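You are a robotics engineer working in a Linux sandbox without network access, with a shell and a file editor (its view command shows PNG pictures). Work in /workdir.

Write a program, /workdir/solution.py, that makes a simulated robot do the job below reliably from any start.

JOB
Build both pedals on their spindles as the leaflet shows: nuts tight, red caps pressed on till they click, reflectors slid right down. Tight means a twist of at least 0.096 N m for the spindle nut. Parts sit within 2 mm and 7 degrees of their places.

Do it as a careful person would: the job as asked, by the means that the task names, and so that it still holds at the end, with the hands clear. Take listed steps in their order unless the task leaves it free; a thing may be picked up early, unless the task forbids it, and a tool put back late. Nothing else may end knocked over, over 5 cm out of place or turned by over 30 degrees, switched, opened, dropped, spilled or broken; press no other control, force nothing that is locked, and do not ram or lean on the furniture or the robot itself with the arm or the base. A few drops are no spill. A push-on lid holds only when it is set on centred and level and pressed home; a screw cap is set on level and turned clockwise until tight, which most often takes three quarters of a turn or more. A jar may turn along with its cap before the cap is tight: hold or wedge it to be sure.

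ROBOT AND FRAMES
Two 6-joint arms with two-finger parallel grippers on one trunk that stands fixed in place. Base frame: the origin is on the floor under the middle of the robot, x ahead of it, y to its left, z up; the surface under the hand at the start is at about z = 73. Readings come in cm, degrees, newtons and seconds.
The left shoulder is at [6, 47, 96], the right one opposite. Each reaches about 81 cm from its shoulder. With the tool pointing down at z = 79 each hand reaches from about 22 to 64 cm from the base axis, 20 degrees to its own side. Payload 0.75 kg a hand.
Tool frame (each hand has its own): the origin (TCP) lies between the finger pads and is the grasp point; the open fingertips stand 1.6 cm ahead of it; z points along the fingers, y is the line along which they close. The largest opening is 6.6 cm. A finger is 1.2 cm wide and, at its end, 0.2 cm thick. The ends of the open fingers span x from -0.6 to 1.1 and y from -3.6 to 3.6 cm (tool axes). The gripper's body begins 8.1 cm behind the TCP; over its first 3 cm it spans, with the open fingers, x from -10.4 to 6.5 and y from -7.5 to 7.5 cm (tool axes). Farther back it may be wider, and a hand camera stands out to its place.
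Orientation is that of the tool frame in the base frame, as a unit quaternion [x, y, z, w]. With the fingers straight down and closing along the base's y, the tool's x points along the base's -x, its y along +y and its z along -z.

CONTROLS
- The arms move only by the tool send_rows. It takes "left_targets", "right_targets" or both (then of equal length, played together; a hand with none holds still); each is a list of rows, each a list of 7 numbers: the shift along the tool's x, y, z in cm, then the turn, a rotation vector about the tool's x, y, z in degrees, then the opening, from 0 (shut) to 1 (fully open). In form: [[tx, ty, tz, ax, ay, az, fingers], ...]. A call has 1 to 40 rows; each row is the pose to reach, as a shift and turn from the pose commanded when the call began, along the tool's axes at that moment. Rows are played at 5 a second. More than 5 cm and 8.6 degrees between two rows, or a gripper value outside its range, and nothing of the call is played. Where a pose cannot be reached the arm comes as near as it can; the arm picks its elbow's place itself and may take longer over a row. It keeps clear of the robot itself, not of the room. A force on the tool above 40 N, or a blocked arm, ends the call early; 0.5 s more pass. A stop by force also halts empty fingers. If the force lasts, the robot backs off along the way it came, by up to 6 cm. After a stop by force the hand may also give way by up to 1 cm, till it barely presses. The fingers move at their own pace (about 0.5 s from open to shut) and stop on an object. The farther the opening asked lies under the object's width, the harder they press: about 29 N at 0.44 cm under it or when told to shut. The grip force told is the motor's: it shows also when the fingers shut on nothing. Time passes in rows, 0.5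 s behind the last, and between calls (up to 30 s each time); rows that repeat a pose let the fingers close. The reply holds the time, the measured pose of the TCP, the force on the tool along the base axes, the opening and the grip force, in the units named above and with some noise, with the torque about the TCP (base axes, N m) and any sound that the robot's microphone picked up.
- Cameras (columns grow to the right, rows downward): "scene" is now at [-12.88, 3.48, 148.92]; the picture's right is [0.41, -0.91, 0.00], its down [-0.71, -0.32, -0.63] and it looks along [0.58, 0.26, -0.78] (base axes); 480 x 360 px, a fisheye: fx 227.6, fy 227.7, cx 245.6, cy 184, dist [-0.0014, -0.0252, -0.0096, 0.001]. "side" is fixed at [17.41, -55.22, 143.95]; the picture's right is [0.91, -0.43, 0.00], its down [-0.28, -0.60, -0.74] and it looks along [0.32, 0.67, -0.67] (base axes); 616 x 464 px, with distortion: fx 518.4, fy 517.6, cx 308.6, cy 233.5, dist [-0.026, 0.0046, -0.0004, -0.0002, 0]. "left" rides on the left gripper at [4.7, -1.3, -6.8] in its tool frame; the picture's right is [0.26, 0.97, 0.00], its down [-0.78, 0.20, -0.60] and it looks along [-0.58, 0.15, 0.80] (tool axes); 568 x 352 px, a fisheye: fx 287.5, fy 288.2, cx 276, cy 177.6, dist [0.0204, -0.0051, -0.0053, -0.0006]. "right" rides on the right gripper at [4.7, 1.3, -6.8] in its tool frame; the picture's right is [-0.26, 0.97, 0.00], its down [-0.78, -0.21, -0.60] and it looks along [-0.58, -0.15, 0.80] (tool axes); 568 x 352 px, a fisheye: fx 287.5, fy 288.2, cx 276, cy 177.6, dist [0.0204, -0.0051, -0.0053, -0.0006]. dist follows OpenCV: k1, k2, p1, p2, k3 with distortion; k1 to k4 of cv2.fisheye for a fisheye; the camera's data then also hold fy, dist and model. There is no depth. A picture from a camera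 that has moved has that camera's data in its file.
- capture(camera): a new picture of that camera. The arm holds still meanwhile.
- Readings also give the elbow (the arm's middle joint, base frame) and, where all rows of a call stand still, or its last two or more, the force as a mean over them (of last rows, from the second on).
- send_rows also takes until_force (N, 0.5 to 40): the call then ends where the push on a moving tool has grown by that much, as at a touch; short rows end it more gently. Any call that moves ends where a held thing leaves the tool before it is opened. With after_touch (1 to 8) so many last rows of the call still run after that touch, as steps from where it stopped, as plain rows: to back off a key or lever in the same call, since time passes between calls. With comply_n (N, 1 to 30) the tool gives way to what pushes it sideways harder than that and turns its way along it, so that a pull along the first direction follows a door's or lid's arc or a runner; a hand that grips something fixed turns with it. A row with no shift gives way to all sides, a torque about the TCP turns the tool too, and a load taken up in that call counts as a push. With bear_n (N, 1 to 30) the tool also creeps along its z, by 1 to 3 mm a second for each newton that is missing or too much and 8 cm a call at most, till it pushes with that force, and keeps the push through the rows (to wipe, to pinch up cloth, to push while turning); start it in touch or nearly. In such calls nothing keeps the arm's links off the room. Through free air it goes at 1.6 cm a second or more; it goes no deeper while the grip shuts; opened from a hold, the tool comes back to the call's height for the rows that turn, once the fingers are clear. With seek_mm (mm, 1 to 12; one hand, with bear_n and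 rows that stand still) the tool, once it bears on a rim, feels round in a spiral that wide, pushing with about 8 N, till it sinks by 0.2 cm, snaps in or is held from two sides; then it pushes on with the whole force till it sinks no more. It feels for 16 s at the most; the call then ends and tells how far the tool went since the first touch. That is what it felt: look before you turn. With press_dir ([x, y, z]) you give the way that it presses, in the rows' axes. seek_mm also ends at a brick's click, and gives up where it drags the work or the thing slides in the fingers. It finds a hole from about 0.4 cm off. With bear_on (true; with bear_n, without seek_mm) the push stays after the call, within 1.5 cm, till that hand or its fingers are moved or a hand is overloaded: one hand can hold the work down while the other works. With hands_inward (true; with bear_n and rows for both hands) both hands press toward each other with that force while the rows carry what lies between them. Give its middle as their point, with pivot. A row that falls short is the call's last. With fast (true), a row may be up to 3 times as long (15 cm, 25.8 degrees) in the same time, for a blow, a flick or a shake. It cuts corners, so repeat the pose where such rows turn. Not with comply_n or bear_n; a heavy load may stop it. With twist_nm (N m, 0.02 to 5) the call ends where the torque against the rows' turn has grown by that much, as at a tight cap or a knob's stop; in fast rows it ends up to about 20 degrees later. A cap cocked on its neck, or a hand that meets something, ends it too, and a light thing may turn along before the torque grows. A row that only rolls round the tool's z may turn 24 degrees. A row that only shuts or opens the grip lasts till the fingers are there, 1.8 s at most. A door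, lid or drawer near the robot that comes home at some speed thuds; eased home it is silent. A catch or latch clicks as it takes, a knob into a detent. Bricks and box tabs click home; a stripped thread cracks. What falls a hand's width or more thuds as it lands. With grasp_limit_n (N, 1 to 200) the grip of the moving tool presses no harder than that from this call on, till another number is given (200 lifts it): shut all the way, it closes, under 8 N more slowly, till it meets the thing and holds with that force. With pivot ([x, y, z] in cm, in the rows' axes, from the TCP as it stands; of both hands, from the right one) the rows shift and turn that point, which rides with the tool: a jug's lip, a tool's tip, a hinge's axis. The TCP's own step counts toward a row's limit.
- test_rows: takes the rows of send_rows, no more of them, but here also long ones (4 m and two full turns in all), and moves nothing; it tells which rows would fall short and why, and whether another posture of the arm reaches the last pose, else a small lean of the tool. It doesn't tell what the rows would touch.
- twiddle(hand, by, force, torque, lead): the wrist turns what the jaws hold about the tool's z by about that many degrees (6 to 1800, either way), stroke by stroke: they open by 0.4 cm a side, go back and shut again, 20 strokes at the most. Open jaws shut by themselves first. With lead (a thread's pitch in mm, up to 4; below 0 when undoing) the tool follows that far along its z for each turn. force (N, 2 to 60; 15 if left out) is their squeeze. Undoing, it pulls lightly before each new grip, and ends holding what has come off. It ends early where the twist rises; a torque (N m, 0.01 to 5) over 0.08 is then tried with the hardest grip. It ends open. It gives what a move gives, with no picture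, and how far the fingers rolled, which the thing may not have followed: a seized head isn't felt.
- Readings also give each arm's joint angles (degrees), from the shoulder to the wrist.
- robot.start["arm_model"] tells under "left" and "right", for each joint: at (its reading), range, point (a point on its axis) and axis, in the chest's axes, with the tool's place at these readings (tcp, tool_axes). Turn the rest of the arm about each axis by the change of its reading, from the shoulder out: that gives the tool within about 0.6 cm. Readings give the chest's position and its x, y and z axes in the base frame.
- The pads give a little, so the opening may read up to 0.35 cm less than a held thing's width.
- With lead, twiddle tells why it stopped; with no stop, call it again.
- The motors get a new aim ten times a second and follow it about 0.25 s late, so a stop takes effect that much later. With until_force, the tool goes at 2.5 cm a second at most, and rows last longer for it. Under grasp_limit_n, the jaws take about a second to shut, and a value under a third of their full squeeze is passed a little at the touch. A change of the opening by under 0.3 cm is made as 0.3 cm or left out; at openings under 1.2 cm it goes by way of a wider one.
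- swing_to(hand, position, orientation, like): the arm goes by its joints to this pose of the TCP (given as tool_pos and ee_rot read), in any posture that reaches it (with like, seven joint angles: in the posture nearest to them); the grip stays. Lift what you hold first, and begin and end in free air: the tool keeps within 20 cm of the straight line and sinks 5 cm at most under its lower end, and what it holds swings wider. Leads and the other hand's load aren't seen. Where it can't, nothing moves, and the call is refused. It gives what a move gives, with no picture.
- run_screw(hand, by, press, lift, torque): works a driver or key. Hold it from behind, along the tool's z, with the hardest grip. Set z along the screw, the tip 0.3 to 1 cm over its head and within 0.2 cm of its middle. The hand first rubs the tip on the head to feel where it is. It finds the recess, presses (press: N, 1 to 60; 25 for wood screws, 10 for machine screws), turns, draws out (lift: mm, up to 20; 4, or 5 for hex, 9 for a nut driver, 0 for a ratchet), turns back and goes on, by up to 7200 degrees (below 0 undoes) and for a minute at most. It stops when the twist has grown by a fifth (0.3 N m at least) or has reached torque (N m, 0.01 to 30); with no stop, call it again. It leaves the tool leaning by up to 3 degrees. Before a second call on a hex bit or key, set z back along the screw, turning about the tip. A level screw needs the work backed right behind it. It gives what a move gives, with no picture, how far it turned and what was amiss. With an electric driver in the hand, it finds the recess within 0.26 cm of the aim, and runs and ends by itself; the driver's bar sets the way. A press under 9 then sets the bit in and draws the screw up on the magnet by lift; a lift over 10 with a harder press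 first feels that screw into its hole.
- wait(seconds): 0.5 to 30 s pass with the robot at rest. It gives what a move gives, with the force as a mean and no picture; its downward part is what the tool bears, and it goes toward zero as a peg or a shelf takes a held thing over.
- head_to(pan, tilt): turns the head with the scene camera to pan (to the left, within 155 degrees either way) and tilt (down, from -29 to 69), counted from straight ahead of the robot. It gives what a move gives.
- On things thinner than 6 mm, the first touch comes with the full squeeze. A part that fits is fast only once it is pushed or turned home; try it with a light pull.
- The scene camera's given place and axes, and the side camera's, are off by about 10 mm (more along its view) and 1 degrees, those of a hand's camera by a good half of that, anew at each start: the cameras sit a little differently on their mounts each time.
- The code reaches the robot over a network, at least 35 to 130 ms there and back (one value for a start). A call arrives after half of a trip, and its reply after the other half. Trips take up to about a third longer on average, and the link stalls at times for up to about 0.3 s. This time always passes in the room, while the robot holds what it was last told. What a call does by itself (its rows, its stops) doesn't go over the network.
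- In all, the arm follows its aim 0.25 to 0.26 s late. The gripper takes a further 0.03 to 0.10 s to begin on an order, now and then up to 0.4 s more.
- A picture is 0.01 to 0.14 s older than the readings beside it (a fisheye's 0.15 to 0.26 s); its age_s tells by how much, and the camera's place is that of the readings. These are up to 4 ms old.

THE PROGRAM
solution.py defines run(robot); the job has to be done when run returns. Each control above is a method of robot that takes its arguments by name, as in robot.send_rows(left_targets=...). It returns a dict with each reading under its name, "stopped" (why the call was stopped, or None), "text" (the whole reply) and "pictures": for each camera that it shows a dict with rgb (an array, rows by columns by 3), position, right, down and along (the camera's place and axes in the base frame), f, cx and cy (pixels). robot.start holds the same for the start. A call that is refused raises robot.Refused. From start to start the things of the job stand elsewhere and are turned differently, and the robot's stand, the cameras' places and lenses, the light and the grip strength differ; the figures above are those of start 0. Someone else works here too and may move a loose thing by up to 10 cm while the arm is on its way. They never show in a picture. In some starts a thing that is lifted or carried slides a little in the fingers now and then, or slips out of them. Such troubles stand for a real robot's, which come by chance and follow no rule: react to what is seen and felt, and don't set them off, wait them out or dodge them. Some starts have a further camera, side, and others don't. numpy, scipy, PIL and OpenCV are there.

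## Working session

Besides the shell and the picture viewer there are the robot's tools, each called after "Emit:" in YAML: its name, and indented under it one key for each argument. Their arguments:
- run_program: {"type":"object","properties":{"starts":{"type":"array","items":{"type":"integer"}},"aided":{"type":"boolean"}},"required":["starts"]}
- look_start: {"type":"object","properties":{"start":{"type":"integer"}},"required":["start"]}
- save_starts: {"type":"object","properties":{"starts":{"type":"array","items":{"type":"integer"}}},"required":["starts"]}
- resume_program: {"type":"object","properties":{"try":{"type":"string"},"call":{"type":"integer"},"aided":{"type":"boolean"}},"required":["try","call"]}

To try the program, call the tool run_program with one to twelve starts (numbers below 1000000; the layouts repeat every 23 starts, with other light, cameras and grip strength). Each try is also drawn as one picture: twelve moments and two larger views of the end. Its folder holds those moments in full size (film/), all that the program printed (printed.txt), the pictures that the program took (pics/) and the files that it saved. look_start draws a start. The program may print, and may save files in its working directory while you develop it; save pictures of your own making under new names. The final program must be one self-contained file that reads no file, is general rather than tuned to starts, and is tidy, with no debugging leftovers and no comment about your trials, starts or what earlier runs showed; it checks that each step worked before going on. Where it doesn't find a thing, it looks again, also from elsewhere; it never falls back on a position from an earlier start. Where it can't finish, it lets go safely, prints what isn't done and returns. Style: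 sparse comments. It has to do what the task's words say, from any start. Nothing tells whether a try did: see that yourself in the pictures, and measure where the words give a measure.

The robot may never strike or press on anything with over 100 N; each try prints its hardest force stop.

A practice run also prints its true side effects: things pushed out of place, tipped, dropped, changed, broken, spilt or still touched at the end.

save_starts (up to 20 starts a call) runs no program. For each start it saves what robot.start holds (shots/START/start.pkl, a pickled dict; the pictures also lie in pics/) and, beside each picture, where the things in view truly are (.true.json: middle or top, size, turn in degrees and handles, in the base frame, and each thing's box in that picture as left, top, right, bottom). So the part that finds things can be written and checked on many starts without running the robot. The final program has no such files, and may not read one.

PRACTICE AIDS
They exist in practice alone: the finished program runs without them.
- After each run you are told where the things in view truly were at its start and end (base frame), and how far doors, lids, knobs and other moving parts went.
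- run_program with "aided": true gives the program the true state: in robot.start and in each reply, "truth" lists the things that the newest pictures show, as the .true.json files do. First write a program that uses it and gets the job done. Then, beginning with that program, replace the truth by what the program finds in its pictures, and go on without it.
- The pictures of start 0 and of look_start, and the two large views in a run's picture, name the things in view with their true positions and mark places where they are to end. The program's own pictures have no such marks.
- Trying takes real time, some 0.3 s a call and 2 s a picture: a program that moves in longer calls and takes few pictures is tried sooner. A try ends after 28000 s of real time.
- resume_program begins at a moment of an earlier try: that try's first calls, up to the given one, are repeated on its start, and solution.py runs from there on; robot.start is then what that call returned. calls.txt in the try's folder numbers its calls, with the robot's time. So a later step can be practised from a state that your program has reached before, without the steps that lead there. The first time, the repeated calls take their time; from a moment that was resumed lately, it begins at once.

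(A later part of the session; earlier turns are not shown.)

View /workdir/runs/061_start306/film.png

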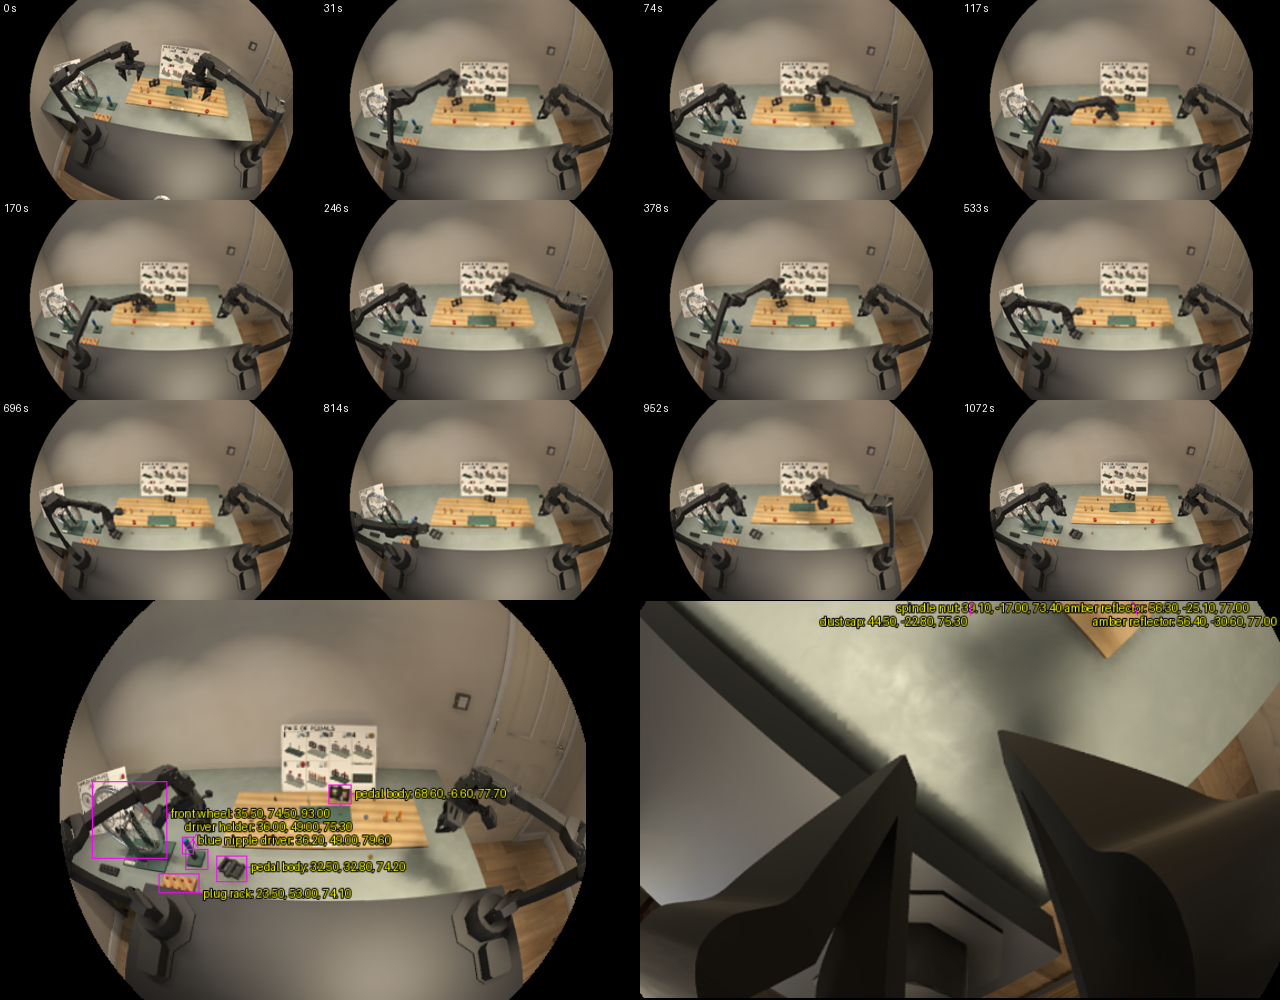

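```bash
cd /workdir; cat src/k_hands.py src/l_job.py
```

```text
PARK = (30, 32, 100, 25, 10)
SURVEY = [(50, 8, 96, -20, 30), (58, 16, 96, -20, 30), (58, 36, 96, -20, 30), (42, 32, 96, -20, 40),
          (42, 8, 96, 40, 30)]
# Where a part is tried next when it catches on its way down: how far off, and the angle from the way to the shoulder.
PECKS = [(0, 0), (0.05, 0)] + [(r, turn + a) for r, turn in ((0.09, 0), (0.16, 30), (0.23, 0))
                               for a in (0, -60, 60, 180, -120, 120)]


class Hands(Planner):
    """Moves, finds, picks up and sets down."""

    def travel(self, arm, goal):
        for path, speed in zip(self.route(arm, goal), (2.5, 4, 2)):
            if np.abs(path[-1] - arm.q).max() > 0.6:
                arm.follow(path, speed)
        arm.sync()

    def park(self, arm):
        if norm(arm.pose[:3, 3] - station(arm, *PARK)[:3, 3]) > 3:
            self.travel(arm, station(arm, *PARK))

    def use(self, arm):
        """Clears the room for this arm."""
        for other in self.arms:
            if other is not arm:
                self.park(other)
        return arm

    def views(self, arm, poses):
        views = []
        for M in poses:
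            self.travel(self.use(arm), M)
            views.append(self.look(arm))
        return views

    def views_of(self, place, distance, count, slant=30):
        for arm in sorted(self.arms, key=lambda arm: norm(place - arm.shoulder)):
            arm.opening = max(arm.opening, 4)
            poses = self.vantages(arm, place, distance, count, slant)
            if poses:
                return self.views(arm, poses)
        return []

    def survey(self, arm, shift=0):
        arm.opening = OPENING
        return self.views(arm, [station(arm, x - shift, y + shift, *rest) for x, y, *rest in SURVEY])

    def search(self, part):
        """Looks for a lost part where it was last, then everywhere."""
        place, perch = part.middle * [1, 1, 0] + EZ * (TABLE + 2), self.perch(part)
        rounds = [] if perch is None else [(apply(perch, TIP * EZ), 7.5, 3), (apply(perch, TIP * EZ), 6, 5, 60)]
        for looks in rounds + [(place, 15, 2), (place, 12, 3, 55)]:
            if part in self.lost:
                self.recover(self.views_of(*looks))
        for shift, arm in itertools.product((0, 5), sorted(self.arms, key=lambda arm: norm(place - arm.shoulder))):
            if part in self.lost:
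                self.recover(self.survey(arm, shift))
        if part in self.lost:
            raise Failed(f"a {part.kind} is nowhere to be seen")

    def examine(self, part):
        """Looks closely at a part whose way of lying is in doubt."""
        if part.kind == "cap" or part.axis[2] < 0.99 or len(self.levels(part.at, 1.6)) > 1 and part.kind == "nut":
            place = part.middle
            self.lose(part)
            self.recover(self.views_of(place, 7.5, 3))
            if part in self.lost:
                self.search(part)

    def confirm(self, arm, part):
        """Takes a look and makes sure that the part still lies as it did."""
        before = part.pose
        view = self.look(arm)
        turned = norm(rotvec(part.pose[:3, :3] @ before[:3, :3].T)) > 15
        if part in self.lost or norm(part.at - before[:3, 3]) > 1.5 or turned:
            raise Failed(f"a {part.kind} has been moved")
        if not self.agrees(view, part):
            self.lose(part)
            raise Failed(f"a {part.kind} does not lie as it seemed to")

    def pick(self, part, arm, M, frame, opening):
        """Closes the tool at M on a part that lies at frame, and lifts it."""
        if frame[:3, 2] @ part.axis < 0:
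            self.place(part, self.board, inv(self.board.pose) @ frame, ASKEW)
        grip = inv(M) @ frame
        over = max(np.max(apply(frame, part.model.points)[:, 2]) - np.min(apply(M, CORNERS)[:, 2]), 1.1)
        self.use(arm).opening = opening
        self.travel(arm, raised(arm, M, M[2, 3] + over + 2.2))
        self.confirm(arm, part)
        arm.slide(up(part.pose @ inv(grip), over + 0.7))
        self.confirm(arm, part)
        arm.settle(up(part.pose @ inv(grip), over + 0.4), FINGERTIP, 0.1, 0.3, 4)
        for rise in np.arange(over, 0.2, -0.4):
            arm.nudge(up(part.pose @ inv(grip), rise), FINGERTIP)
        self.confirm(arm, part)
        if arm.settle(part.pose @ inv(grip), FINGERTIP, 0.08, 0.1, 9) > 0.35:
            raise Failed(f"the fingers do not get down to a {part.kind}")
        arm.jaws(0, grasp_limit_n=GRIP[part.kind][2])
        if abs(arm.width + 0.15 - breadth(part.kind, grip)) > 0.35:
            self.lose(part)
            raise Failed(f"the grip on a {part.kind} is not right")
        self.attach(arm, part)
        arm.slide(up(arm.pose, 2.5))
        self.check_grip(arm)

    def attach(self, arm, part):
        """The jaws have drawn the part to their middle and squared it up."""
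        state = inv(arm.pose) @ part.pose
        point = apply(state, apply(inv(state), FINGERTIP - 0.3 * EZ) * EZ)
        closing = np.round(state[1, :3]) if part.kind == "reflector" else state[1, :3] * [1, 1, 0]
        squared = pose(point * [1, 0, 1], swing(state[:3, :3] @ closing, EY)) @ pose(-point) @ state
        self.place(part, arm, squared, (0, 0, 0, 0, 0, 3 * (part.kind == "body")))
        self.loosen(part, (0.1, 0.02, 0.08, 0.5, 1.5, 0.5), arm.pose @ pose(point))
        arm.held = part

    def check_grip(self, arm):
        part = arm.held
        if arm.width < 0.25:
            raise Failed(f"a {part.kind} has slipped out")
        if not self.agrees(self.look(arm), part):
            raise Failed(f"a {part.kind} has shifted in the fingers")

    def release(self, arm, parent, state, spread):
        """Lets go of the part, which then sits at this pose on its new parent. Returns a tool pose clear of it."""
        part = arm.held
        over = np.max(apply(part.pose, part.model.points)[:, 2]) - np.min(apply(arm.pose, CORNERS)[:, 2])
        arm.jaws(arm.width + 1.2)
        arm.held = None
        self.place(part, parent, state, spread)
        return up(arm.pose, over + 1.5)

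    def sink(self, arm, goal, floor, offset=(0, 0)):
        """Lowers the held part toward a goal under a light push. Returns its last places, counted from the goal."""
        part = arm.held
        path = [part.at - goal.at]
        while path[-1][2] > floor and (len(path) < 4 or path[-4][2] - path[-1][2] > 0.07):
            target = pose((*offset, path[-1][2] - 0.25)) @ goal.pose @ inv(part.state)
            arm.nudge(target, part.state[:3, 3], np.zeros(6))
            path.append(part.at - goal.at)
        return np.array(path[-3:])

    def hover(self, arm, goal, height, offset=(0, 0), tries=8):
        part = arm.held
        arm.settle(pose((*offset, height)) @ goal.pose @ inv(part.state), part.state[:3, 3], 0.05, 0.15, tries)

    def carry(self, arm, goals, rise):
        """Brings the held part over the best of the goals, and returns that one."""
        part = arm.held
        plan = self.placing(arm, part, part.state, goals, rise)
        if not plan:
            raise Failed(f"a {part.kind} is held the wrong way")
        self.travel(arm, up(plan[1], rise))
        self.check_grip(arm)
        return plan[2]

    def set_down(self, arm, goals):
        part = arm.held
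        goal = self.carry(arm, goals, 2.5)
        arm.slide(up(goal.pose @ inv(part.state), 0.35))
        self.sink(arm, goal, -0.05)
        M = pose(goal.at, swing(goal.axis, EZ) @ goal.pose[:3, :3]) if goal.axis[2] > 0.5 else goal.pose
        M[2, 3] = self.ground(goal.middle[None])[0] - np.min(part.model.points @ M[2, :3])
        arm.slide(self.release(arm, self.board, inv(self.board.pose) @ M, AT_REST))
        self.look(arm)

    def restage(self, part, side):
        """Moves a part to a free place where the arm of this side can take it, and rights it as far as one grip can."""
        spots, inverted = self.free_spots(part, side), part.axis[2] < -0.5
        for some, any_grip in ((spots[:4], False), (spots[4:60:6], False), (spots[:30:5], True)):
            goals = functools.partial(self.resting, part, some, inverted or any_grip)
            plan = self.transfer(part, goals, 2.5, any_grip=any_grip)
            if plan:
                self.pick(part, *plan)
                return self.set_down(plan[0], goals(part.state))
        raise Failed(f"a {part.kind} lies where no hand can take it")

    def fetch(self, part, side, goals, rise):
        """Takes a part so that it can go to one of the goals. Returns the arm that holds it."""
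        for turn in range(4):
            if part in self.lost:
                self.search(part)
            self.examine(part)
            plan = self.transfer(part, lambda grip: goals, rise, 8 + 3 * turn)
            if plan:
                self.pick(part, *plan)
                return plan[0]
            self.restage(part, side)
        raise Failed(f"there is no good grip on a {part.kind}")

    def insert(self, arm, goals, entry, enough):
        """Brings the held part over a goal, and down from the entry's height till it is there or near enough."""
        part = arm.held
        goal = self.carry(arm, goals, entry + 1)
        for height in (entry + 0.5, entry + 0.25):
            self.hover(arm, goal, height)
            self.check_grip(arm)
        # Where the way in is too short to be felt, it is the centring that tells.
        height, misses, shallow = entry, 0, entry < 0.3
        while misses < len(PECKS):
            distance, turn = PECKS[0 if shallow else misses]
            offset = -distance * rz(radial(arm, goal.at) + turn)[:2, 0]
            self.hover(arm, goal, height + 0.25, offset, 6)
            path = self.sink(arm, goal, 0.05, offset)
            before, height = height, path[-1, 2]
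            if height < enough or shallow and min(path[:, 2] + 2 * norm(path[:, :2])) < 0.3 + 0.03 * misses:
                return goal
            if height < before - 0.5 or misses % 4 == 1 or shallow:
                self.hover(arm, goal, height + 0.3, tries=3)
                self.check_grip(arm)
            misses = 0 if height < before - 0.5 else misses + 1
        raise Failed(f"a {part.kind} does not go down")

    def make_safe(self):
        """After trouble: sets down what is held, notes what has fallen, and opens the hands."""
        for arm in self.arms:
            for first in (0, 6, 18):
                with contextlib.suppress(Failed):
                    arm.rest(4)
                    if arm.held and arm.width > 0.25:
                        spots = self.free_spots(arm.held, arm.side)[first:first + 12]
                        self.set_down(arm, self.resting(arm.held, spots, True, arm.held.state))
                    break
            if arm.held:
                part, arm.held = arm.held, None
                self.put(part, part.pose, AT_REST)
                self.lose(part)
            if not arm.opening:
                with contextlib.suppress(Failed):
                    arm.jaws(arm.width + 1.2)


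SEATED = (0.04, 0.04, 0.03, 0.4, 0.4, 2)
TIGHT = 0.15  # N m as read: the 0.096 that is asked, the wrist's friction and a margin


class Job(Hands):
    """The steps of the leaflet. A seat is named by its kind, its side and, for a reflector, its slot."""

    def __init__(self, robot):
        super().__init__(robot)
        self.mounted, self.home = {}, None

    def arm_of(self, side):
        return self.arms[side < 0]

    def find_board(self):
        for arm in self.arms:
            arm.sync()
            arm.follow([arm.joints(station(arm, *PARK))])
        for pan, tilt in ((0, 45), (0, 35), (15, 55), (-15, 55)):
            self.robot.head_to(pan=pan, tilt=tilt)
            M = board_pose(View(self.robot.capture(camera="scene")["pictures"]["scene"]))
            if M is not None:
                break
        else:
            raise Failed("the board is nowhere to be seen")
        self.board = self.new("board", None, M, (1.5, 1.5, 0.001, 0.001, 0.001, 2))
        self.surroundings = Thing("surroundings", np.eye(4), self.board)
        self.holder = self.new("holder", self.board, np.eye(4), (0.06, 0.06, 0.001, 0.001, 0.001, 0.3))
        for kind, side in itertools.product(STANDS, (1, -1)):
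            for x, y, z in STANDS[kind]:
                self.new(kind, self.board, pose((x, side * y, z), rz(90)), (0.03, 0.03, 0.02, 0.3, 0.3, 1))
        for kind, side in itertools.product(("body", "cap", "nut"), (1, -1)):
            self.lose(self.new(kind, self.board, pose((-8, side * 16, 0)), np.zeros(6)))

    def take_stock(self):
        views = []
        for arm in self.arms:
            for place in SURVEY:
                self.travel(self.use(arm), station(arm, *place))
                if self.calibrate(arm):
                    break
            views += self.survey(arm)
            if not arm.locked:
                raise Failed(f"the {arm.name} camera does not make out the board")
        self.recover(views)
        while self.lost:
            self.search(self.lost[0])

    def together(self, poses, lift):
        """Moves both hands through these lists of poses, a row for each, and lets each bear this weight."""
        commands = {}
        for arm in self.arms:
            path, load = [arm.joints(M, 0) for M in poses[arm]], arm.strain(lift * EZ, apply(arm.pose, FINGERTIP))
            if any(q is None for q in path):
                raise Failed("the holder is out of reach")
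            commands[arm] = [arm.leading(q, last)[0] + load for q, last in zip(path, [arm.q] + path)]
        play(commands)

    def holder_way(self, end):
        x = unstep(inv(self.holder.pose) @ end) * [1, 1, 0, 0, 0, 1]
        return [self.holder.pose @ step(x * share) for share in np.linspace(0, 1, int(norm(x[:3]) / 0.55) + 3)]

    def lean(self, M, near, far):
        """A tilt that goes from near to far as the holder goes from the workplace to its home."""
        return np.interp(apply(inv(self.board.pose), M[:3, 3])[0], (-DRAW, 0), (near, far))

    def hauling(self, arm, way):
        """Tool poses that keep hold of a spindle's collar along the holder's way."""
        collar = pose((0, arm.side * SPINDLE_Y, 0), rz(-60 * arm.side))
        return [M @ collar @ pose((0.8, 0, 0)) @ pinch(1.8, 0, self.lean(M, 24, 38), True) for M in way]

    def in_the_way(self):
        """A loose part that the holder or the hands would meet, or None."""
        way = self.holder_way(self.workplace())
        hands = [M for arm in self.arms for M in self.hauling(arm, way)]
        hands += [up(self.hauling(arm, way)[0], rise) for arm in self.arms for rise in (2, 4, 6)]
        for part in self.loose():
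            if part.kind not in STANDS:
                gaps = [self.holder.model.distance(apply(inv(M) @ part.pose, part.model.points)).min() for M in way]
                if min(gaps) < min(1.5, gaps[0] - 0.2) or min(hand_room(M, 3.2, [part]) for M in hands) < 0.4:
                    return part

    def draw_holder_near(self):
        for _ in range(8):
< truncated lines 316-321 >
...ine(part)
            self.restage(part, np.sign(part.at[1]))
        else:
            raise Failed("the holder's way cannot be cleared")
        if not self.home:
            self.home = self.add(Thing("home", self.holder.state, self.board), np.zeros(6))
            self.hand_over(self.home, None)
        self.take_holder(lambda arm: self.hauling(arm, [self.holder.pose])[0], 3.2)
        if self.lost or self.in_the_way():
            raise Failed("something has been put in the holder's way")
        for arm in self.arms:
            arm.jaws(0, grasp_limit_n=200)
            if not 0.7 < arm.width < 2.3:
                raise Failed("the grip on a spindle is not right")
        self.move_holder(self.workplace(), self.hauling, 5)
        for arm in self.arms:
            arm.jaws(3.2)
        self.leave_holder()
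        if norm(self.holder.at - self.workplace()[:3, 3]) > 2.5:
            raise Failed("the holder has not come along")

    def take_holder(self, goal, opening):
        while self.holder in self.lost:
            self.search(self.holder)
        for arm in self.arms:
            arm.opening = opening
            self.travel(arm, goal(arm) @ pose((0, 0, -3.5)))
            self.confirm(arm, self.holder)
            arm.slide(goal(arm) @ pose((0, 0, -1.4)))
            self.look(arm)
            arm.slide(goal(arm), 0.5)
            if arm.settle(goal(arm), FINGERTIP, 0.15, tries=5) > 0.5:
                raise Failed("the fingers do not get down to the holder")
            arm.rest()

    def move_holder(self, end, grips, lift=0):
        """Slides the holder with both hands. The board may creep along; what lies on the table does not."""
        way, start = self.holder_way(end), self.arms[0].pose
        for part in self.loose() + self.lost:
            if self.ground(part.middle[None])[0] == TABLE:
                self.hand_over(part, None)
        try:
            self.together({arm: grips(arm, way) for arm in self.arms}, lift)
        finally:
            gone = norm((self.arms[0].pose - start)[:3, 3])
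            reached = min(way, key=lambda M: abs(norm((M - way[0])[:3, 3]) - gone))
            self.loosen(self.board, (0.6, 0.3, 0, 0, 0, 0.5))
            self.place(self.holder, self.board, inv(self.board.pose) @ reached, (0.7, 0.4, 0.001, 0.001, 0.001, 1.5))

    def leave_holder(self):
        for arm in self.arms:
            arm.slide(arm.pose @ pose((0, 0, -4)))
            self.look(arm)
        for arm in self.arms:
            self.park(arm)
            self.views(arm, [station(arm, 46, 6, 94, -20, 20)])

    def shoving(self, arm, way):
        """Tool poses that keep a front corner of the holder between the open fingers."""
        corner = pose(PLATE.half * [-1, arm.side, 0], rz(-60 * arm.side)) @ pose((0.2, 0.625 * arm.side, 0))
        return [M @ corner @ pinch(0.5, 0, self.lean(M, 20, 27), True) for M in way]

    def push_holder_back(self):
        if not self.home or norm(self.holder.at - self.home.at) < 2:
            return
        self.take_holder(lambda arm: self.shoving(arm, [self.holder.pose @ pose((-1.2, arm.side, 0))])[0], 2.5)
        for arm in self.arms:
            arm.slide(self.shoving(arm, [self.holder.pose])[0], 0.4)
        beyond = np.zeros(6)
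        for _ in range(4):
            self.move_holder(self.home.pose @ step(beyond), self.shoving)
            for arm in self.arms:
                self.look(arm)
            short = unstep(inv(self.holder.pose) @ self.home.pose) * [1, 1, 0, 0, 0, 1]
            if short[0] < 0.15:
                break
            beyond += 0.8 * short
        self.leave_holder()
        if norm(self.holder.at - self.home.at) > 2:
            raise Failed("the holder is not back in its place")

    def seat(self, kind, side, slot):
        """The parent that a part sits on in the end, and its pose there."""
        if kind == "reflector":
            body = self.mounted["body", side, 0]
            outward = np.sign(body.state[1, 0]) * side
            return body, pose((slot * outward * SLOT_X, 0, SEAT[kind] - SEAT["body"]))
        return self.holder, pose((0, side * SPINDLE_Y, SEAT[kind]))

    def mount(self, kind, side, slot):
        """Puts a part on, as far down as it goes without force."""
        parent, state = self.seat(kind, side, slot)
        seat = parent.pose @ state
        parts = self.loose(kind) + [part for part in self.lost if part.kind == kind]
        part = max(parts, key=lambda part: side * part.at[1] + 100 * (norm((part.at - seat[:3, 3])[:2]) < 7))
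        entry, let_go, enough = ENTRY[kind]
        if part in self.lost:
            self.search(part)
        off = inv(seat) @ part.pose
        if norm(off[:2, 3]) < 0.2 and angle(off[:3, 2], EZ) < 10 and -0.5 < off[2, 3] < let_go - SEAT[kind] + 0.3:
            self.place(part, parent, state @ pose(off[2, 3] * EZ, rz(heading(off[:, 0]))), (0.04, 0.04, 0.2, 1, 1, 3))
            self.mounted[kind, side, slot] = part
            return
        turns = (0, 180) if kind == "reflector" else range(0, 360, 10)
        goals = [(0, Thing(kind, up(state, let_go - SEAT[kind]) @ pose(R=rz(turn)), parent)) for turn in turns]
        arm = self.fetch(part, side, goals, entry - let_go + 1)
        goal = self.insert(arm, goals, entry - let_go, enough)
        falls = let_go - SEAT[kind] if kind == "reflector" else 0
        clear = self.release(arm, parent, up(goal.state, -falls), SEATED)
        self.mounted[kind, side, slot] = part
        self.loosen(part, (0, 0, 0.3, 1, 1, 3), part.pose)
        arm.slide(clear)
        self.inspect(arm, part)

    def inspect(self, arm, part):
        """Looks at a mounted part and returns the height of its foot over the board."""
        view = self.look(arm)
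        if part is list(self.mounted.values())[-1] and not self.agrees(view, part):
            self.mounted.popitem()
            self.put(part, part.pose, AT_REST)
            self.lose(part)
            raise Failed(f"a {part.kind} does not sit right")
        return self.foot(part)

    def foot(self, part):
        return part.at[2] - self.board.at[2]

    def from_above(self, arm, part, azimuths, offset=np.eye(4)):
        """The pose of the upright tool over a mounted part, as a function of its fingertips' height."""
        x, y, _ = apply(inv(self.holder.pose), part.at) if part.kind == "reflector" else (0, SPINDLE_Y * arm.side, 0)

        def goal(azimuth, tilt, height):
            return self.holder.pose @ pose((x, y, height), aim(azimuth, tilt, False)) @ pose(-1.6 * EZ) @ offset

        def awkward(turn):
            q = arm.joints(goal(*turn, TIP + 2), 0)
            return np.inf if q is None else abs(q[5]) + 50 * turn[1] + 1000 * (q[2] < LOWEST[2] + 6)

        tilts = (0, 10, 20) if part.kind == "reflector" else (0,)
        return functools.partial(goal, *min(itertools.product(azimuths, tilts), key=awkward))

    def approach(self, arm, goal, part, height, opening):
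        self.use(arm).opening = opening
        self.travel(arm, goal(max(height, TIP) + 1.5))
        self.inspect(arm, part)
        arm.slide(goal(height + 0.4))
        self.inspect(arm, part)
        arm.settle(goal(height), FINGERTIP)

    def roll(self, arm, to, pace, **options):
        """Turns the last joint alone to this reading, by so many degrees a row."""
        steps = np.linspace(arm.command[5], to, int(abs(to - arm.command[5]) / pace) + 2)[1:]
        play({arm: [np.r_[arm.command[:5], value] for value in steps]}, **options)

    def tip_height(self, arm):
        return apply(arm.pose, FINGERTIP)[2] - self.board.at[2]

    def askew(self, body):
        return wrap(90 - heading(body.state[:, 0]), 180)

    def line_up(self, arm, body):
        """Turns a body on its spindle till it lies along the holder."""
        for _ in range(5):
            turn = self.askew(body)
            if abs(turn) < 2:
                return
            goal = self.from_above(arm, body, (90 - turn / 2, 270 - turn / 2), pose(R=rz(turn / 2)))
            self.approach(arm, goal, body, SEAT["body"] + 5.5, 4)
            arm.jaws(0, grasp_limit_n=15)
            start = arm.q[5]
            self.roll(arm, np.clip(arm.command[5] + arm.side * turn, -170, 170), 6)
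            body.state = body.state @ pose(R=rz(arm.side * (arm.q[5] - start)))
            self.loosen(body, (0.02, 0.02, 0.1, 0.3, 0.3, 2 + 0.05 * abs(turn)))
            arm.jaws(4)
            arm.slide(up(arm.pose, 4))
            self.inspect(arm, body)
        raise Failed("a body does not line up")

    def press(self, arm, part, opening, strongest):
        """Pushes a part down with both fingertips, ever harder, till it is home."""
        length, seat = part.model.high[2], SEAT[part.kind]
        goal = self.from_above(arm, part, range(0, 360, 15), pose(-FINGERTIP * EX))
        self.approach(arm, goal, part, self.foot(part) + length + 0.3, opening)
        force, height, arm.clicked = 0, self.tip_height(arm), False
        try:
            while force <= strongest and not arm.clicked and height > seat + length - 0.4:
                arm.nudge(goal(height - 0.15), FINGERTIP, arm.strain(-force * EZ, apply(arm.pose, FINGERTIP)))
                before, height = height, self.tip_height(arm)
                if height > before - 0.04:
                    if height < seat + length + (0.08 if force < 20 else 0.18) and force >= 8 and part.kind != "cap":
                        break
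                    force += 4
        except Stopped:
            height = min(height, self.tip_height(arm))
        arm.slide(goal(max(height, TIP) + 2))
        sunk = up(part.state, max(height - length, seat) - self.foot(part))
        self.place(part, part.parent, pose(sunk[:3, 3], rz(heading(sunk[:, 0]))), SEATED)
        self.loosen(part, (0, 0, 0.1, 0, 0, 0))
        if max(height - length, self.inspect(arm, part)) > seat + 0.2 and not arm.clicked:
            raise Failed(f"a {part.kind} does not go home")

    def grip_nut(self, arm, nut):
        """Closes the jaws on a nut's upper half, with the wrist rolled as it is."""
        azimuth = heading(-(inv(self.holder.pose) @ arm.pose)[:, 0])
        arm.settle(self.from_above(arm, nut, [azimuth])(self.foot(nut) + 0.4), 1.6 * EZ, 0.1, tries=5)
        arm.jaws(0, grasp_limit_n=200)
        if abs(arm.width - 1.66) > 0.2:
            raise Failed("the grip on a nut is not right")

    def screw(self, arm, nut, body):
        """Runs a nut down, stroke by stroke, and tightens it."""
        clockwise = -arm.side
        self.line_up(arm, body)
        self.approach(arm, self.from_above(arm, nut, range(0, 360, 15)), nut, self.foot(nut) + 0.4, 2.9)
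        tight, slips = False, 0
        for stroke in range(13):
            self.roll(arm, -168 * clockwise, 22)
            if stroke % 3 == 2:
                arm.sync()
                self.inspect(arm, nut)
            self.grip_nut(arm, nut)
            start, twist = arm.q[5], self.stroke(arm, clockwise)
            tight, slips = twist >= TIGHT - 0.01 * min(slips, 2), slips + (twist > 0.11)
            nut.state = up(nut.state, -min(abs(arm.q[5] - start) / 3600, self.foot(nut) - SEAT["nut"]))
            self.loosen(nut, (0, 0, 0.05, 0, 0, 0))
            arm.jaws(2.9)
            if tight:
                break
        self.roll(arm, 0, 22)
        self.loosen(nut, (0, 0, 0.15, 0, 0, 0))
        self.loosen(body, (0, 0, 0, 0, 0, 3))
        if self.inspect(arm, nut) > SEAT["nut"] + 0.25 or not tight:
            raise Failed("a nut does not come tight")
        if abs(self.askew(body)) > 4:
            self.grip_nut(arm, nut)
            self.roll(arm, -120 * clockwise, 5)
            raise Failed("a body has turned with its nut, which is now eased again")
        arm.slide(up(arm.pose, 2.5))

    def stroke(self, arm, clockwise):
        """Turns the held nut on, slowly where it resists. Returns the highest twist that the grip kept up."""
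        best, twists = 0, []
        while clockwise * arm.q[5] < 160 and arm.width > 1.3 and max(twists, default=0) < 0.11:
            try:
                self.roll(arm, 168 * clockwise, 10, twist_nm=0.09)
            except Stopped:
                twists = [0.08] * 5
                while clockwise * arm.q[5] < 168 and max(twists[-2:]) > 0.07 and len(twists) < 19 and best < TIGHT:
                    self.roll(arm, arm.q[5] + 4 * clockwise, 1.5)
                    twists.append(arm.twist)
                    best = max(best, arm.twist - 0.05, np.mean(twists[-6:]))
        return best

    def build(self, kind, side, slot=0):
        if (kind, side, slot) not in self.mounted:
            self.mount(kind, side, slot)
        arm, part = self.arm_of(side), self.mounted[kind, side, slot]
        if kind == "body":
            self.line_up(arm, part)
        elif kind == "bearing":
            self.press(arm, part, 1.2, 30)
        elif kind == "nut":
            self.screw(arm, part, self.mounted["body", side, 0])
        elif kind == "cap":
            self.press(arm, part, 0.8, 30)
        elif self.foot(part) > SEAT[kind] + 0.15:
            self.press(arm, part, 0.3, 12)
        if self.foot(part) > SEAT[kind] + 0.35:
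            raise Failed(f"a {kind} stands too high")

    def attempt(self, action, *arguments):
        """Does a step; after trouble it makes all safe and tries again. Returns whether it is done."""
        for _ in range(7):
            try:
                action(*arguments)
                return True
            except (Failed, ArithmeticError, LookupError, ValueError) as trouble:
                print("Trouble:", trouble)
                self.make_safe()
        return False

    def steps(self):
        steps = [("finding the board", self.find_board), ("finding the parts", self.take_stock),
                 ("drawing the holder near", self.draw_holder_near)]
        for kind, arm in itertools.product(("body", "bearing", "nut", "cap"), self.arms):
            steps.append((f"the {arm.name} {kind}", self.build, kind, arm.side))
        for arm, (name, slot) in itertools.product(self.arms, (("inner", -1), ("outer", 1))):
            steps.append((f"the {arm.name} {name} reflector", self.build, "reflector", arm.side, slot))
        return steps

    def withdraw(self):
        for arm in self.arms:
            self.park(arm)


# Heights of a part's foot where it meets the work and where it is let go, and how near to that it has to come.
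ENTRY = {"body": (TIP, 2.6, 0.8), "bearing": (TIP, 10.6, 0.06), "nut": (TIP, 10.4, 0.22), "cap": (TIP, 9.4, 0.3),
         "reflector": (8.7, 5.6, 1.5)}


def run(robot):
    job = Job(robot)
    steps = job.steps()
    while steps and job.attempt(*steps[0][1:]):
        steps.pop(0)
    undone = [step[0] for step in steps]
    if not job.attempt(job.push_holder_back):
        undone.append("pushing the holder back")
    if job.board:
        job.attempt(job.withdraw)
    print("Not done: " + ", ".join(undone) if undone else "Both pedals are built.")
```

```bash
cd /workdir; cat src/j_plan.py src/e_parts.py src/d_fingers.py
```

```text
# How high over a part's foot the fingertips pinch it, how wide it is there, and how hard it is squeezed.
GRIP = {"body": (6.0, 2.5, 200), "bearing": (0.0, 1.9, 200), "nut": (0.25, 1.76, 200), "cap": (1.0, 2.6, 15),
        "reflector": (4.2, 0.55, 200)}
# Other heights that will do to get a part out of an awkward place.
SPARE_GRIPS = {"body": [3.2, 4.2], "bearing": [0.15], "nut": [0.4], "cap": [0.55, 1.5], "reflector": [2.8, 4.9]}
DRAW = 14
CORNERS = np.array([[-0.17, 0, 1.6], [0.83, 0, 1.6]])


@functools.lru_cache(None)
def hand_points(width):
    """Points on the gripper (tool axes) and the room that each one needs."""
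    rows = []
    for back in np.r_[0, 0.4, 0.9, np.arange(1.5, 8.4, 0.75)]:
        xs = np.linspace(-0.17 - 0.36 * back, 0.83 + 0.2 * back, int(3 + 0.7 * back))
        ys = width / 2 + np.array([0.1 * back, min(0.22 + 0.44 * back, 3.1)])
        rows += [(x, s * y, 1.6 - back, min(0.15 * back, 0.6)) for x in xs for y in ys for s in (1, -1)]
    rows += itertools.product((-3, -1.5, 0, 1.5, 3), np.arange(-7, 7.1, 1.4), (-8.5, -11), [1.2])
    rows += [(x, y, z, 1.1) for x, z in ((-4.5, -8.7), (-6, -8.7), (-7.5, -8.7), (-9, -9.2), (-10, -9.8), (-9, -12.5),
                                         (4.7, -7.2), (6, -7.4), (6, -9.5)) for y in (-2.2, -0.7, 0.7, 2.2)]
    rows += [(0, 0, z, 4.5) for z in (-14, -17, -20)]
    return np.array(rows)


def clearance(points, room, things):
    least = min(np.min(points[:, 2] - TABLE - room), 3)
    for thing in things:
        M, model = thing.pose, thing.model
        local = (points - M[:3, 3]) @ M[:3, :3]
        close = np.maximum(model.low - local, local - model.high).max(1) < room + least
        if close.any():
            least = min(least, np.min(model.distance(local[close]) - room[close]))
    return least


def hand_room(M, width, things, held=None, caution=1.0):
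    """How far the hand at M, with what it holds, stays clear of these things."""
    points = hand_points(round(width, 1))
    if held:
        points = np.vstack([points, np.pad(apply(held.state, held.model.points), ((0, 0), (0, 1)))])
    return clearance(apply(M, points[:, :3]), caution * points[:, 3], things)


def effort(arm, M, rise=0):
    """How awkward a pose is, or the one that lies so much higher; inf out of reach."""
    worst = 0
    for height in {0, rise}:
        q = arm.joints(up(M, height))
        if q is None:
            return np.inf
        worst = max(worst, (max(75 - q[2], 0) / 28) ** 2 + (max(38 - q[4], 0) / 16) ** 2
                    + (max(abs(q[5]) - 160, 0) / 12) ** 2 + (q[3] / 110) ** 2)
    return worst + (max(angle(M[:3, :3] @ arm.lens[:3, 2], -EZ) - 45, 0) / 25) ** 2


def best_clear(options, things, widths, rises, limit=np.inf, caution=1.0):
    """Of (cost, tool pose, ...) options, the cheapest at which the hand has room, also on its way down."""
    best = None
    for cost, M, *rest in sorted(options, key=lambda option: option[0])[:80]:
        for rise, width in itertools.product(rises, widths):
            if cost < limit:
                room = hand_room(up(M, rise), width, things, caution=caution)
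                cost += 2 * max(0.25 - room, 0) if room > 0 else np.inf
        if cost < limit:
            limit, best = cost, (cost, M, *rest)
    return best


def pinch(height, azimuth, tilt, flip):
    """The tool's pose in a part's frame, with the fingers' lowest corner on its axis at this height."""
    R = aim(azimuth, tilt, flip)
    corner = R @ (FINGERTIP - 0.5 * np.clip(R[2, 0] / 0.4, -1, 1) * EX)
    deeper = np.clip(tilt - 70, 0, 20) / 60
    return pose((-corner[0], -corner[1], height - np.min(CORNERS @ R[2])), R) @ pose(deeper * EZ)


def breadth(kind, grip):
    """A part's width between the jaws, given its pose in the tool."""
    return 2 * MODELS[kind].high[1] if kind == "reflector" and abs(grip[1, 1]) > 0.7 else GRIP[kind][1]


def radial(arm, point):
    return heading(point - arm.shoulder)


def station(arm, x, y, z, turn, tilt):
    """A pose on the arm's own side, with the camera looking down."""
    point = np.array([x, arm.side * y, z])
    return pose(point, aim(radial(arm, point) - arm.side * turn, tilt, True))


def raised(arm, M, height):
    """A pose like M at this height or above, drawn in toward the shoulder as far as reach asks."""
    M = up(M, max(height - M[2, 3], 0))
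    inward = pose(rz(radial(arm, M[:3, 3])) @ (-0.7, 0, 0))
    for _ in range(25):
        if arm.joints(M, 0) is not None:
            return M
        M = inward @ M


class Planner(Bench):
    """Chooses ways, viewpoints, grips and places."""

    def others(self, part=None):
        return [thing for thing in self.things if thing is not part] + [self.surroundings]

    def route(self, arm, goal):
        """Three legs of readings: up, across and down, no higher than is needed."""
        things = [thing for thing in self.scene(arm) if thing is not arm.held]
        width = arm.width if arm.held else max(arm.width, arm.opening)

        def room(path):
            return min(hand_room(arm.tool(q), width, things, arm.held) for q in path)

        if arm.joints(goal, 0) is None:
            raise Failed("a place is out of reach")
        tight, best = min(room([arm.q, arm.joints(goal, 0)]) - 0.15, 0.4), (-0.8, None)
        for height in (0, 80, 83, 86, 89, 92, 96, 101):
            A, B = raised(arm, arm.pose, height), raised(arm, goal, height)
            if A is None or B is None:
                continue
            rising, sinking = arm.line(arm.pose, A), arm.line(B, goal)
            if rising and sinking:
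                across = [rising[-1]] + arm.between(rising[-1], arm.joints(B, 0), 2)
                margin = min(room(across) - 1.3, room(rising + sinking) - tight)
                if margin > best[0]:
                    best = margin, [rising, across[-1:], sinking]
                if margin >= 0:
                    break
        if not best[1]:
            raise Failed("there is no free way for the hand")
        return best[1]

    def vantages(self, arm, place, distance, count, slant):
        """Tool poses that show a place from different sides, about so far from straight above."""
        options, chosen, things = [], [], self.others(arm.held)
        for turn, tilt, flip in itertools.product(range(-100, 101, 25), (0, 15, 35, 50), (True, False)):
            R = aim(radial(arm, place) + turn, tilt, flip)
            M = pose(place - distance * R[:, 2], R)
            eye = apply(M, arm.lens[:3, 3])
            options.append((effort(arm, M) + ((angle(eye - place, EZ) - slant) / 15) ** 2, M, eye))
        for cost, M, eye in sorted(options, key=lambda option: option[0]):
            if cost < 7 and all(angle(eye - place, other - place) > 35 for _, other in chosen):
                in_sight = cast(things, eye, unit(place - eye)[None])[0][0] > norm(place - eye) - 4.5
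                if len(chosen) < count and in_sight and hand_room(M, arm.opening, things) > 1:
                    chosen.append((M, eye))
        return [M for M, _ in chosen]

    def grasps(self, part, any_grip):
        """Ways to hold a part: the pose that it is taken to have, and (cost, tool pose) options that hold it alike."""
        flat, liked, ends = part.kind == "reflector", 30 * (part.kind == "body"), (np.eye(4), part.model.end_for_end)
        heights = [GRIP[part.kind][0]] + (SPARE_GRIPS[part.kind] if any_grip else [])
        tilts = sorted(range(0, 111, 10) if any_grip else range(0, 71, 5), key=lambda tilt: abs(tilt - liked))
        for height, tilt, flip, end in itertools.product(heights, tilts, (True, False), ends):
            frame, options = part.pose @ end, []
            for azimuth in range(0, 360, 90 if flat else 10):
                lengthwise = abs(wrap(azimuth, 180)) > 20
                M = frame @ pinch(height + 0.22 * (part.kind == "body" and lengthwise), azimuth, tilt, flip)
                if abs(M[2, 1]) < (0.3 if flat or any_grip and abs(part.axis[2]) < 0.5 else 0.1) and M[2, 2] < -0.3:
                    corners = apply(M, CORNERS)
                    lift = max(np.max(self.ground(corners) + 0.16 - corners[:, 2]), 0)
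                    crossed = {"body": lengthwise, "reflector": 4 - 4 * lengthwise}.get(part.kind, 0)
                    if lift < 0.9:
                        options.append((((tilt - liked) / 25) ** 2 + crossed + 2 * lift, up(M, lift)))
            for group in [[option] for option in options] if flat else [options]:
                yield frame if part.kind in TWO_ENDED else part.pose, group

    def placing(self, arm, part, grip, goals, rise, limit=np.inf):
        """Of (cost, goal) options, the best for a part held in this grip: cost, tool pose, goal."""
        poses = [(cost, goal.pose @ inv(grip), goal) for cost, goal in goals]
        options = [(cost + effort(arm, M, rise), M, goal) for cost, M, goal in poses if M[2, 2] < -0.3 and cost < limit]
        return best_clear(options, self.others(part), [breadth(part.kind, grip) + 1], (0, 2), limit)

    def transfer(self, part, goals, rise, limit=np.inf, any_grip=False):
        """The best arm and grip for taking a part to one of goals(grip): arm, tool pose, part's pose, opening."""
        best = None
        for arm in sorted(self.arms, key=lambda arm: norm(part.at - arm.shoulder)):
            for frame, options in self.grasps(part, any_grip):
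                options = [(cost + effort(arm, M, 2.5), M) for cost, M in options if cost < limit]
                for gap in (1.8, 0.9) if options else ():
                    width = breadth(part.kind, inv(options[0][1]) @ frame)
                    taking = best_clear(options, self.others(), (width + gap, width + 0.5), (0, 1.5, 3.5),
                                        limit - (1.8 - gap), 0.4 if any_grip else 1)
                    if taking:
                        cost, grip = taking[0] + 1.8 - gap, inv(taking[1]) @ frame
                        leaving = self.placing(arm, part, grip, goals(grip), rise, limit - cost)
                        if leaving:
                            limit, best = cost + leaving[0], (arm, taking[1], frame, width + gap)
                        break
        return best

    def free_spots(self, part, side):
        """Level, empty places near the robot, the best for the arm of this side first."""
        things, spots = [thing for thing in self.others(part) if thing is not self.board], []
        reach, taken = norm(part.model.high[:2]), Thing("holder", self.workplace())
        for x, y in grid(np.arange(32, 51, 2.5), np.arange(-36, 37, 3)):
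            levels = self.levels(np.array([x, y, 0]), reach + 1.2)
            point = np.array([x, y, levels[0] + 1.2])
            room = min(thing.model.distance(apply(inv(thing.pose), point[None]))[0] for thing in things + [taken])
            if len(levels) == 1 and room > reach + 3:
                cost = norm(point[:2] - (40, 22 * side)) / 12 + 0.4 * max(reach + 6 - room, 0)
                spots.append((cost, point - 1.2 * EZ))
        return sorted(spots, key=lambda spot: spot[0])

    def workplace(self):
        """Where the holder stands while the pedals are built: as near as the board allows."""
        M = self.board.pose @ pose((-DRAW, 0, 0))
        return pose((0, -M[1, 3], 0)) @ M

    def resting(self, part, spots, lying, grip):
        """(cost, goal) options for setting a part down; upright, or also on its side."""
        level = rz(90 - heading(grip[1]))
        tilts = [(0, 0)] + [(t, 1.5) for t in (20, -20) if part.kind in ("nut", "bearing")]
        goals = []
        for tilt, extra in tilts + [(t, 8) for t in (90, -90) if lying]:
            R = ry(tilt) @ level
            lowest = min(np.min(part.model.points @ R[2]), np.min(apply(inv(grip), CORNERS) @ R[2]) - 0.14)
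            for (cost, point), azimuth in itertools.product(spots, range(0, 360, 20)):
                foot = point - rz(azimuth) @ R @ part.model.middle * [1, 1, 0] - EZ * lowest
                goals.append((cost + extra, Thing(part.kind, pose(foot, rz(azimuth) @ R))))
        return goals


# The board's frame lies on its top, under the middle of the holder; a part's frame lies in its foot.
BOARD = box((-17.5, 13.5), (-40, 40), (-1.2, 0), "rim", top="wood")
PLATE = box((-4.51, 4.51), (-10.48, 10.48), (0, 1.38), "slate", top="green")
SPINDLE_Y, TIP, SLOT_X = 6.2, 10.8, 3.9
SEAT = {"body": 2.6, "bearing": 9.2, "nut": 9.8, "cap": 9.0, "reflector": 3.25}
TWO_ENDED = ("bearing", "nut", "reflector")
STANDS = {"bearing": [(-3, 16.5, 0.8)], "reflector": [(-4, 24.5, 0), (-4, 30, 0)]}


def board_model():
    shapes = [BOARD, box((-16.97, -15.33), (-4.5, 4.5), (0, 0.02), "paper")]
    for s in (1, -1):
        shapes += [cylinder(7.55, s * 21.54, 0.57, (0, 2.04), "peg"), cylinder(-3, s * 16.5, 0.71, (0, 0.8), "peg")]
        shapes += [box((-5.31, -2.69), (s * y - 0.92, s * y + 0.92), (0, 1.4), "peg") for y in (24.5, 30)]
    return Model(shapes)


def holder_model():
    shapes = [PLATE]
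    for s in (1, -1):
        shapes += [cylinder(0, s * SPINDLE_Y, 0.9, (1.38, SEAT["body"]), "steel"),
                   cylinder(0, s * SPINDLE_Y, 0.55, (SEAT["body"], 5), "none"),
                   cylinder(0, s * SPINDLE_Y, 0.44, (5, 9.7), "none"),
                   cylinder(0, s * SPINDLE_Y, 0.37, (9.7, TIP), "steel")]
    return Model(shapes)


def body_model():
    shapes = [cylinder(0, 0, 1.25, (0, 6.45), "black"), cylinder(0, 0, 1.1, (6.45, 7), "black")]
    for s in (1, -1):
        shapes += [box((s, s * 3.23), (-0.78, 0.78), zs, "black") for zs in ((5.38, 6.1), (0.27, 1.1))]
        shapes += [box((s * 3.23, s * 3.6), (-1.1, 1.1), (0.27, 6.1), "black"),
                   box((s * 3.6, s * 4.36), (-1.1, 1.1), (0.27, 0.6), "black")]
        for t in (1, -1):
            shapes += [box((s * 3.6, s * 4.36), (t * 0.75, t * 1.1), (0.27, 6.1), "black"),
                       box((s * 4.2, s * 4.36), (t * 0.55, t * 0.75), (0.27, 6.1), "black"),
                       box((s * 3.5, s * 4.1), (t * 1.1, t * 1.24), (0.6, 5.8), "none")]
    return Model(shapes)


MODELS = {
    "board": board_model(),
    "surroundings": Model([box((x, 34), (-24, 24), (-1.2, z), "none") for x, z in ((15, 0.5), (19, 9), (24, 26))]
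                          + [box((-45, 30), (s * 46, s * 60), (-1.2, 12), "none") for s in (1, -1)]),
    "hand": Model([box((-1, 1.4), (-2.8, 2.8), (-1, 1.6), "none"), box((-3, 2.5), (-5, 5), (-8, -1), "none"),
                   box((-4, 4), (-8, 8), (-13, -7.5), "none"), box((-10.4, 6.5), (-3, 3), (-13, -7), "none"),
                   cylinder(0, 0, 4.5, (-24, -13), "none")]),
    "holder": holder_model(),
    "body": body_model(),
    # A bearing's steel mirrors all around it, so it is matched by the middle line of its seal.
    "bearing": Model([cylinder(0, 0, 0.95, (0, 0.6), "shine", rings=((0.83, "blue"), (0.58, "none")), lines=[0.687])]),
    "nut": Model([cylinder(0, 0, 0.88, (0, 0.85), "brass", rings=((0.44, "bore"),))]),
    "cap": Model([cylinder(0, 0, 1.3, (0, 2.02), "red"), cylinder(0, 0, 0.4, (2.02, 2.2), "red")]),
    "reflector": Model([box((-0.25, 0.25), (-0.67, 0.67), (0, 5.6), "amber")]),
}


# Outline of the +y finger with shut jaws, in tool axes: back of the finger, its tip and its far edge.
FINGER_EDGES = np.array([[[0.824, 0.243, 1.543], [1.565, 1.892, -2.2]],
                         [[0.63, 0.0, 1.6], [-0.02, 0.0, 1.6]],
                         [[-0.234, 0.01, 1.4], [-2.226, 0.569, -4.014]]])
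FINGER_INWARD = np.array([[0.1, -0.3, -0.5], [0, 0.1, -0.5], [0.3, 0.3, 0]])
FINGER_LUMPS = [np.array(lump) for lump in (
    [[0.83, 0, 1.6], [0.83, 0.22, 1.6], [-0.17, 0, 1.6], [-0.17, 0.22, 1.6], [1.83, 0.5, -3.6], [1.83, 2.5, -3.6],
     [-3.2, 0.85, -6.7], [-3.2, 3.0, -6.7]],
    [[x, y, z] for x, z in ((1.8, -3.5), (2.45, -4.3), (2.5, -5.0), (1.8, -6.6), (-3.2, -6.6)) for y in (0.6, 3.1)])]
FINGERTIP = np.array([0.33, 0, 1.6])


def finger_mask(view, mount, width):
    mask = np.zeros(view.hidden.shape, np.uint8)
    share = np.linspace(0, 1, 7)[:, None, None, None]
    for side, lump in itertools.product((1, -1), FINGER_LUMPS):
        corners = apply(inv(mount), (lump + [0, width / 2, 0]) * [1, side, 1])
        uv = view.pixels(corners[:, None] * share + corners[None] * (1 - share)).reshape(-1, 2)
        cv2.fillConvexPoly(mask, cv2.convexHull(np.round(uv).astype(np.int32)), 1)
    return cv2.dilate(mask, np.ones((5, 5), np.uint8)) > 0


def finger_edges(view, mount, width):
    rows = []
    for side in (1, -1):
        for (a, b), inward, n in zip(FINGER_EDGES, FINGER_INWARD, (24, 6, 30)):
            if n == 24 or side * mount[1, 3] < width / 2 - 0.1:
                points = a + (b - a) * np.linspace(0.03, 1, n)[:, None] + [0, width / 2, 0]
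                rows.append(np.stack([points, np.tile(unit(b - a), (n, 1)), np.tile(inward, (n, 1))], 1) * [1, side, 1])
    rows, M = np.vstack(rows), inv(mount)
    X = apply(M, rows[:, 0])
    uv, normal, _ = view.normals(X, rows[:, 1] @ M[:3, :3].T)
    inward = view.pixels(apply(M, rows[:, 0] + 0.1 * rows[:, 2])) - uv
    return X, uv, normal * np.sign(np.sum(inward * normal, 1))[:, None]


def fit_mount(shots, told):
    """The camera's true place on the tool, from the fingers' outlines in (view, width) pairs."""
    def contrast(mount):
        _, uv, normal = finger_edges(shots[0][0], mount, shots[0][1])
        across = (uv[:, None] + normal[:, None] * np.array([[-4], [4]])).astype(np.float32)
        level = cv2.remap(light, across, None, cv2.INTER_LINEAR, borderMode=cv2.BORDER_REPLICATE)
        return np.minimum(level[:, 0] - level[:, 1], 0.5).sum()

    light = cv2.GaussianBlur(shots[0][0].tone[..., 2], (0, 0), 3)
    shifts = itertools.product(np.arange(-1.4, 1.5, 0.2), np.arange(-1.2, 1.3, 0.2), np.arange(-2.1, 2.2, 0.3))
    mount = max((pose(shift) @ told for shift in shifts), key=contrast)
    cover = np.diag(np.array([0.8, 0.8, 0.8, 0.6, 0.6, 0.6]) ** 2)
    for span in (14, 10, 8, 6, 4, 4, 3, 3):
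        slopes, misses = [], []
        for view, width in shots:
            X, uv, normal = finger_edges(view, mount, width)
            offset, found = view.edges(uv, normal, np.tile([0, 0, -0.6], (len(uv), 1)), span)
            g = view.slopes(X[found], normal[found])
            slopes.append(-np.c_[g, np.cross(X[found], g) * DEG])
            misses.append(offset[found])
        misses = np.concatenate(misses)
        x, information = solve(np.vstack(slopes), misses, 0.12, cover, unstep(inv(told) @ mount), span)
        mount = told @ step(x)
    return mount, np.linalg.inv(np.linalg.inv(cover) + information), np.mean(np.abs(misses) < 0.8)
```

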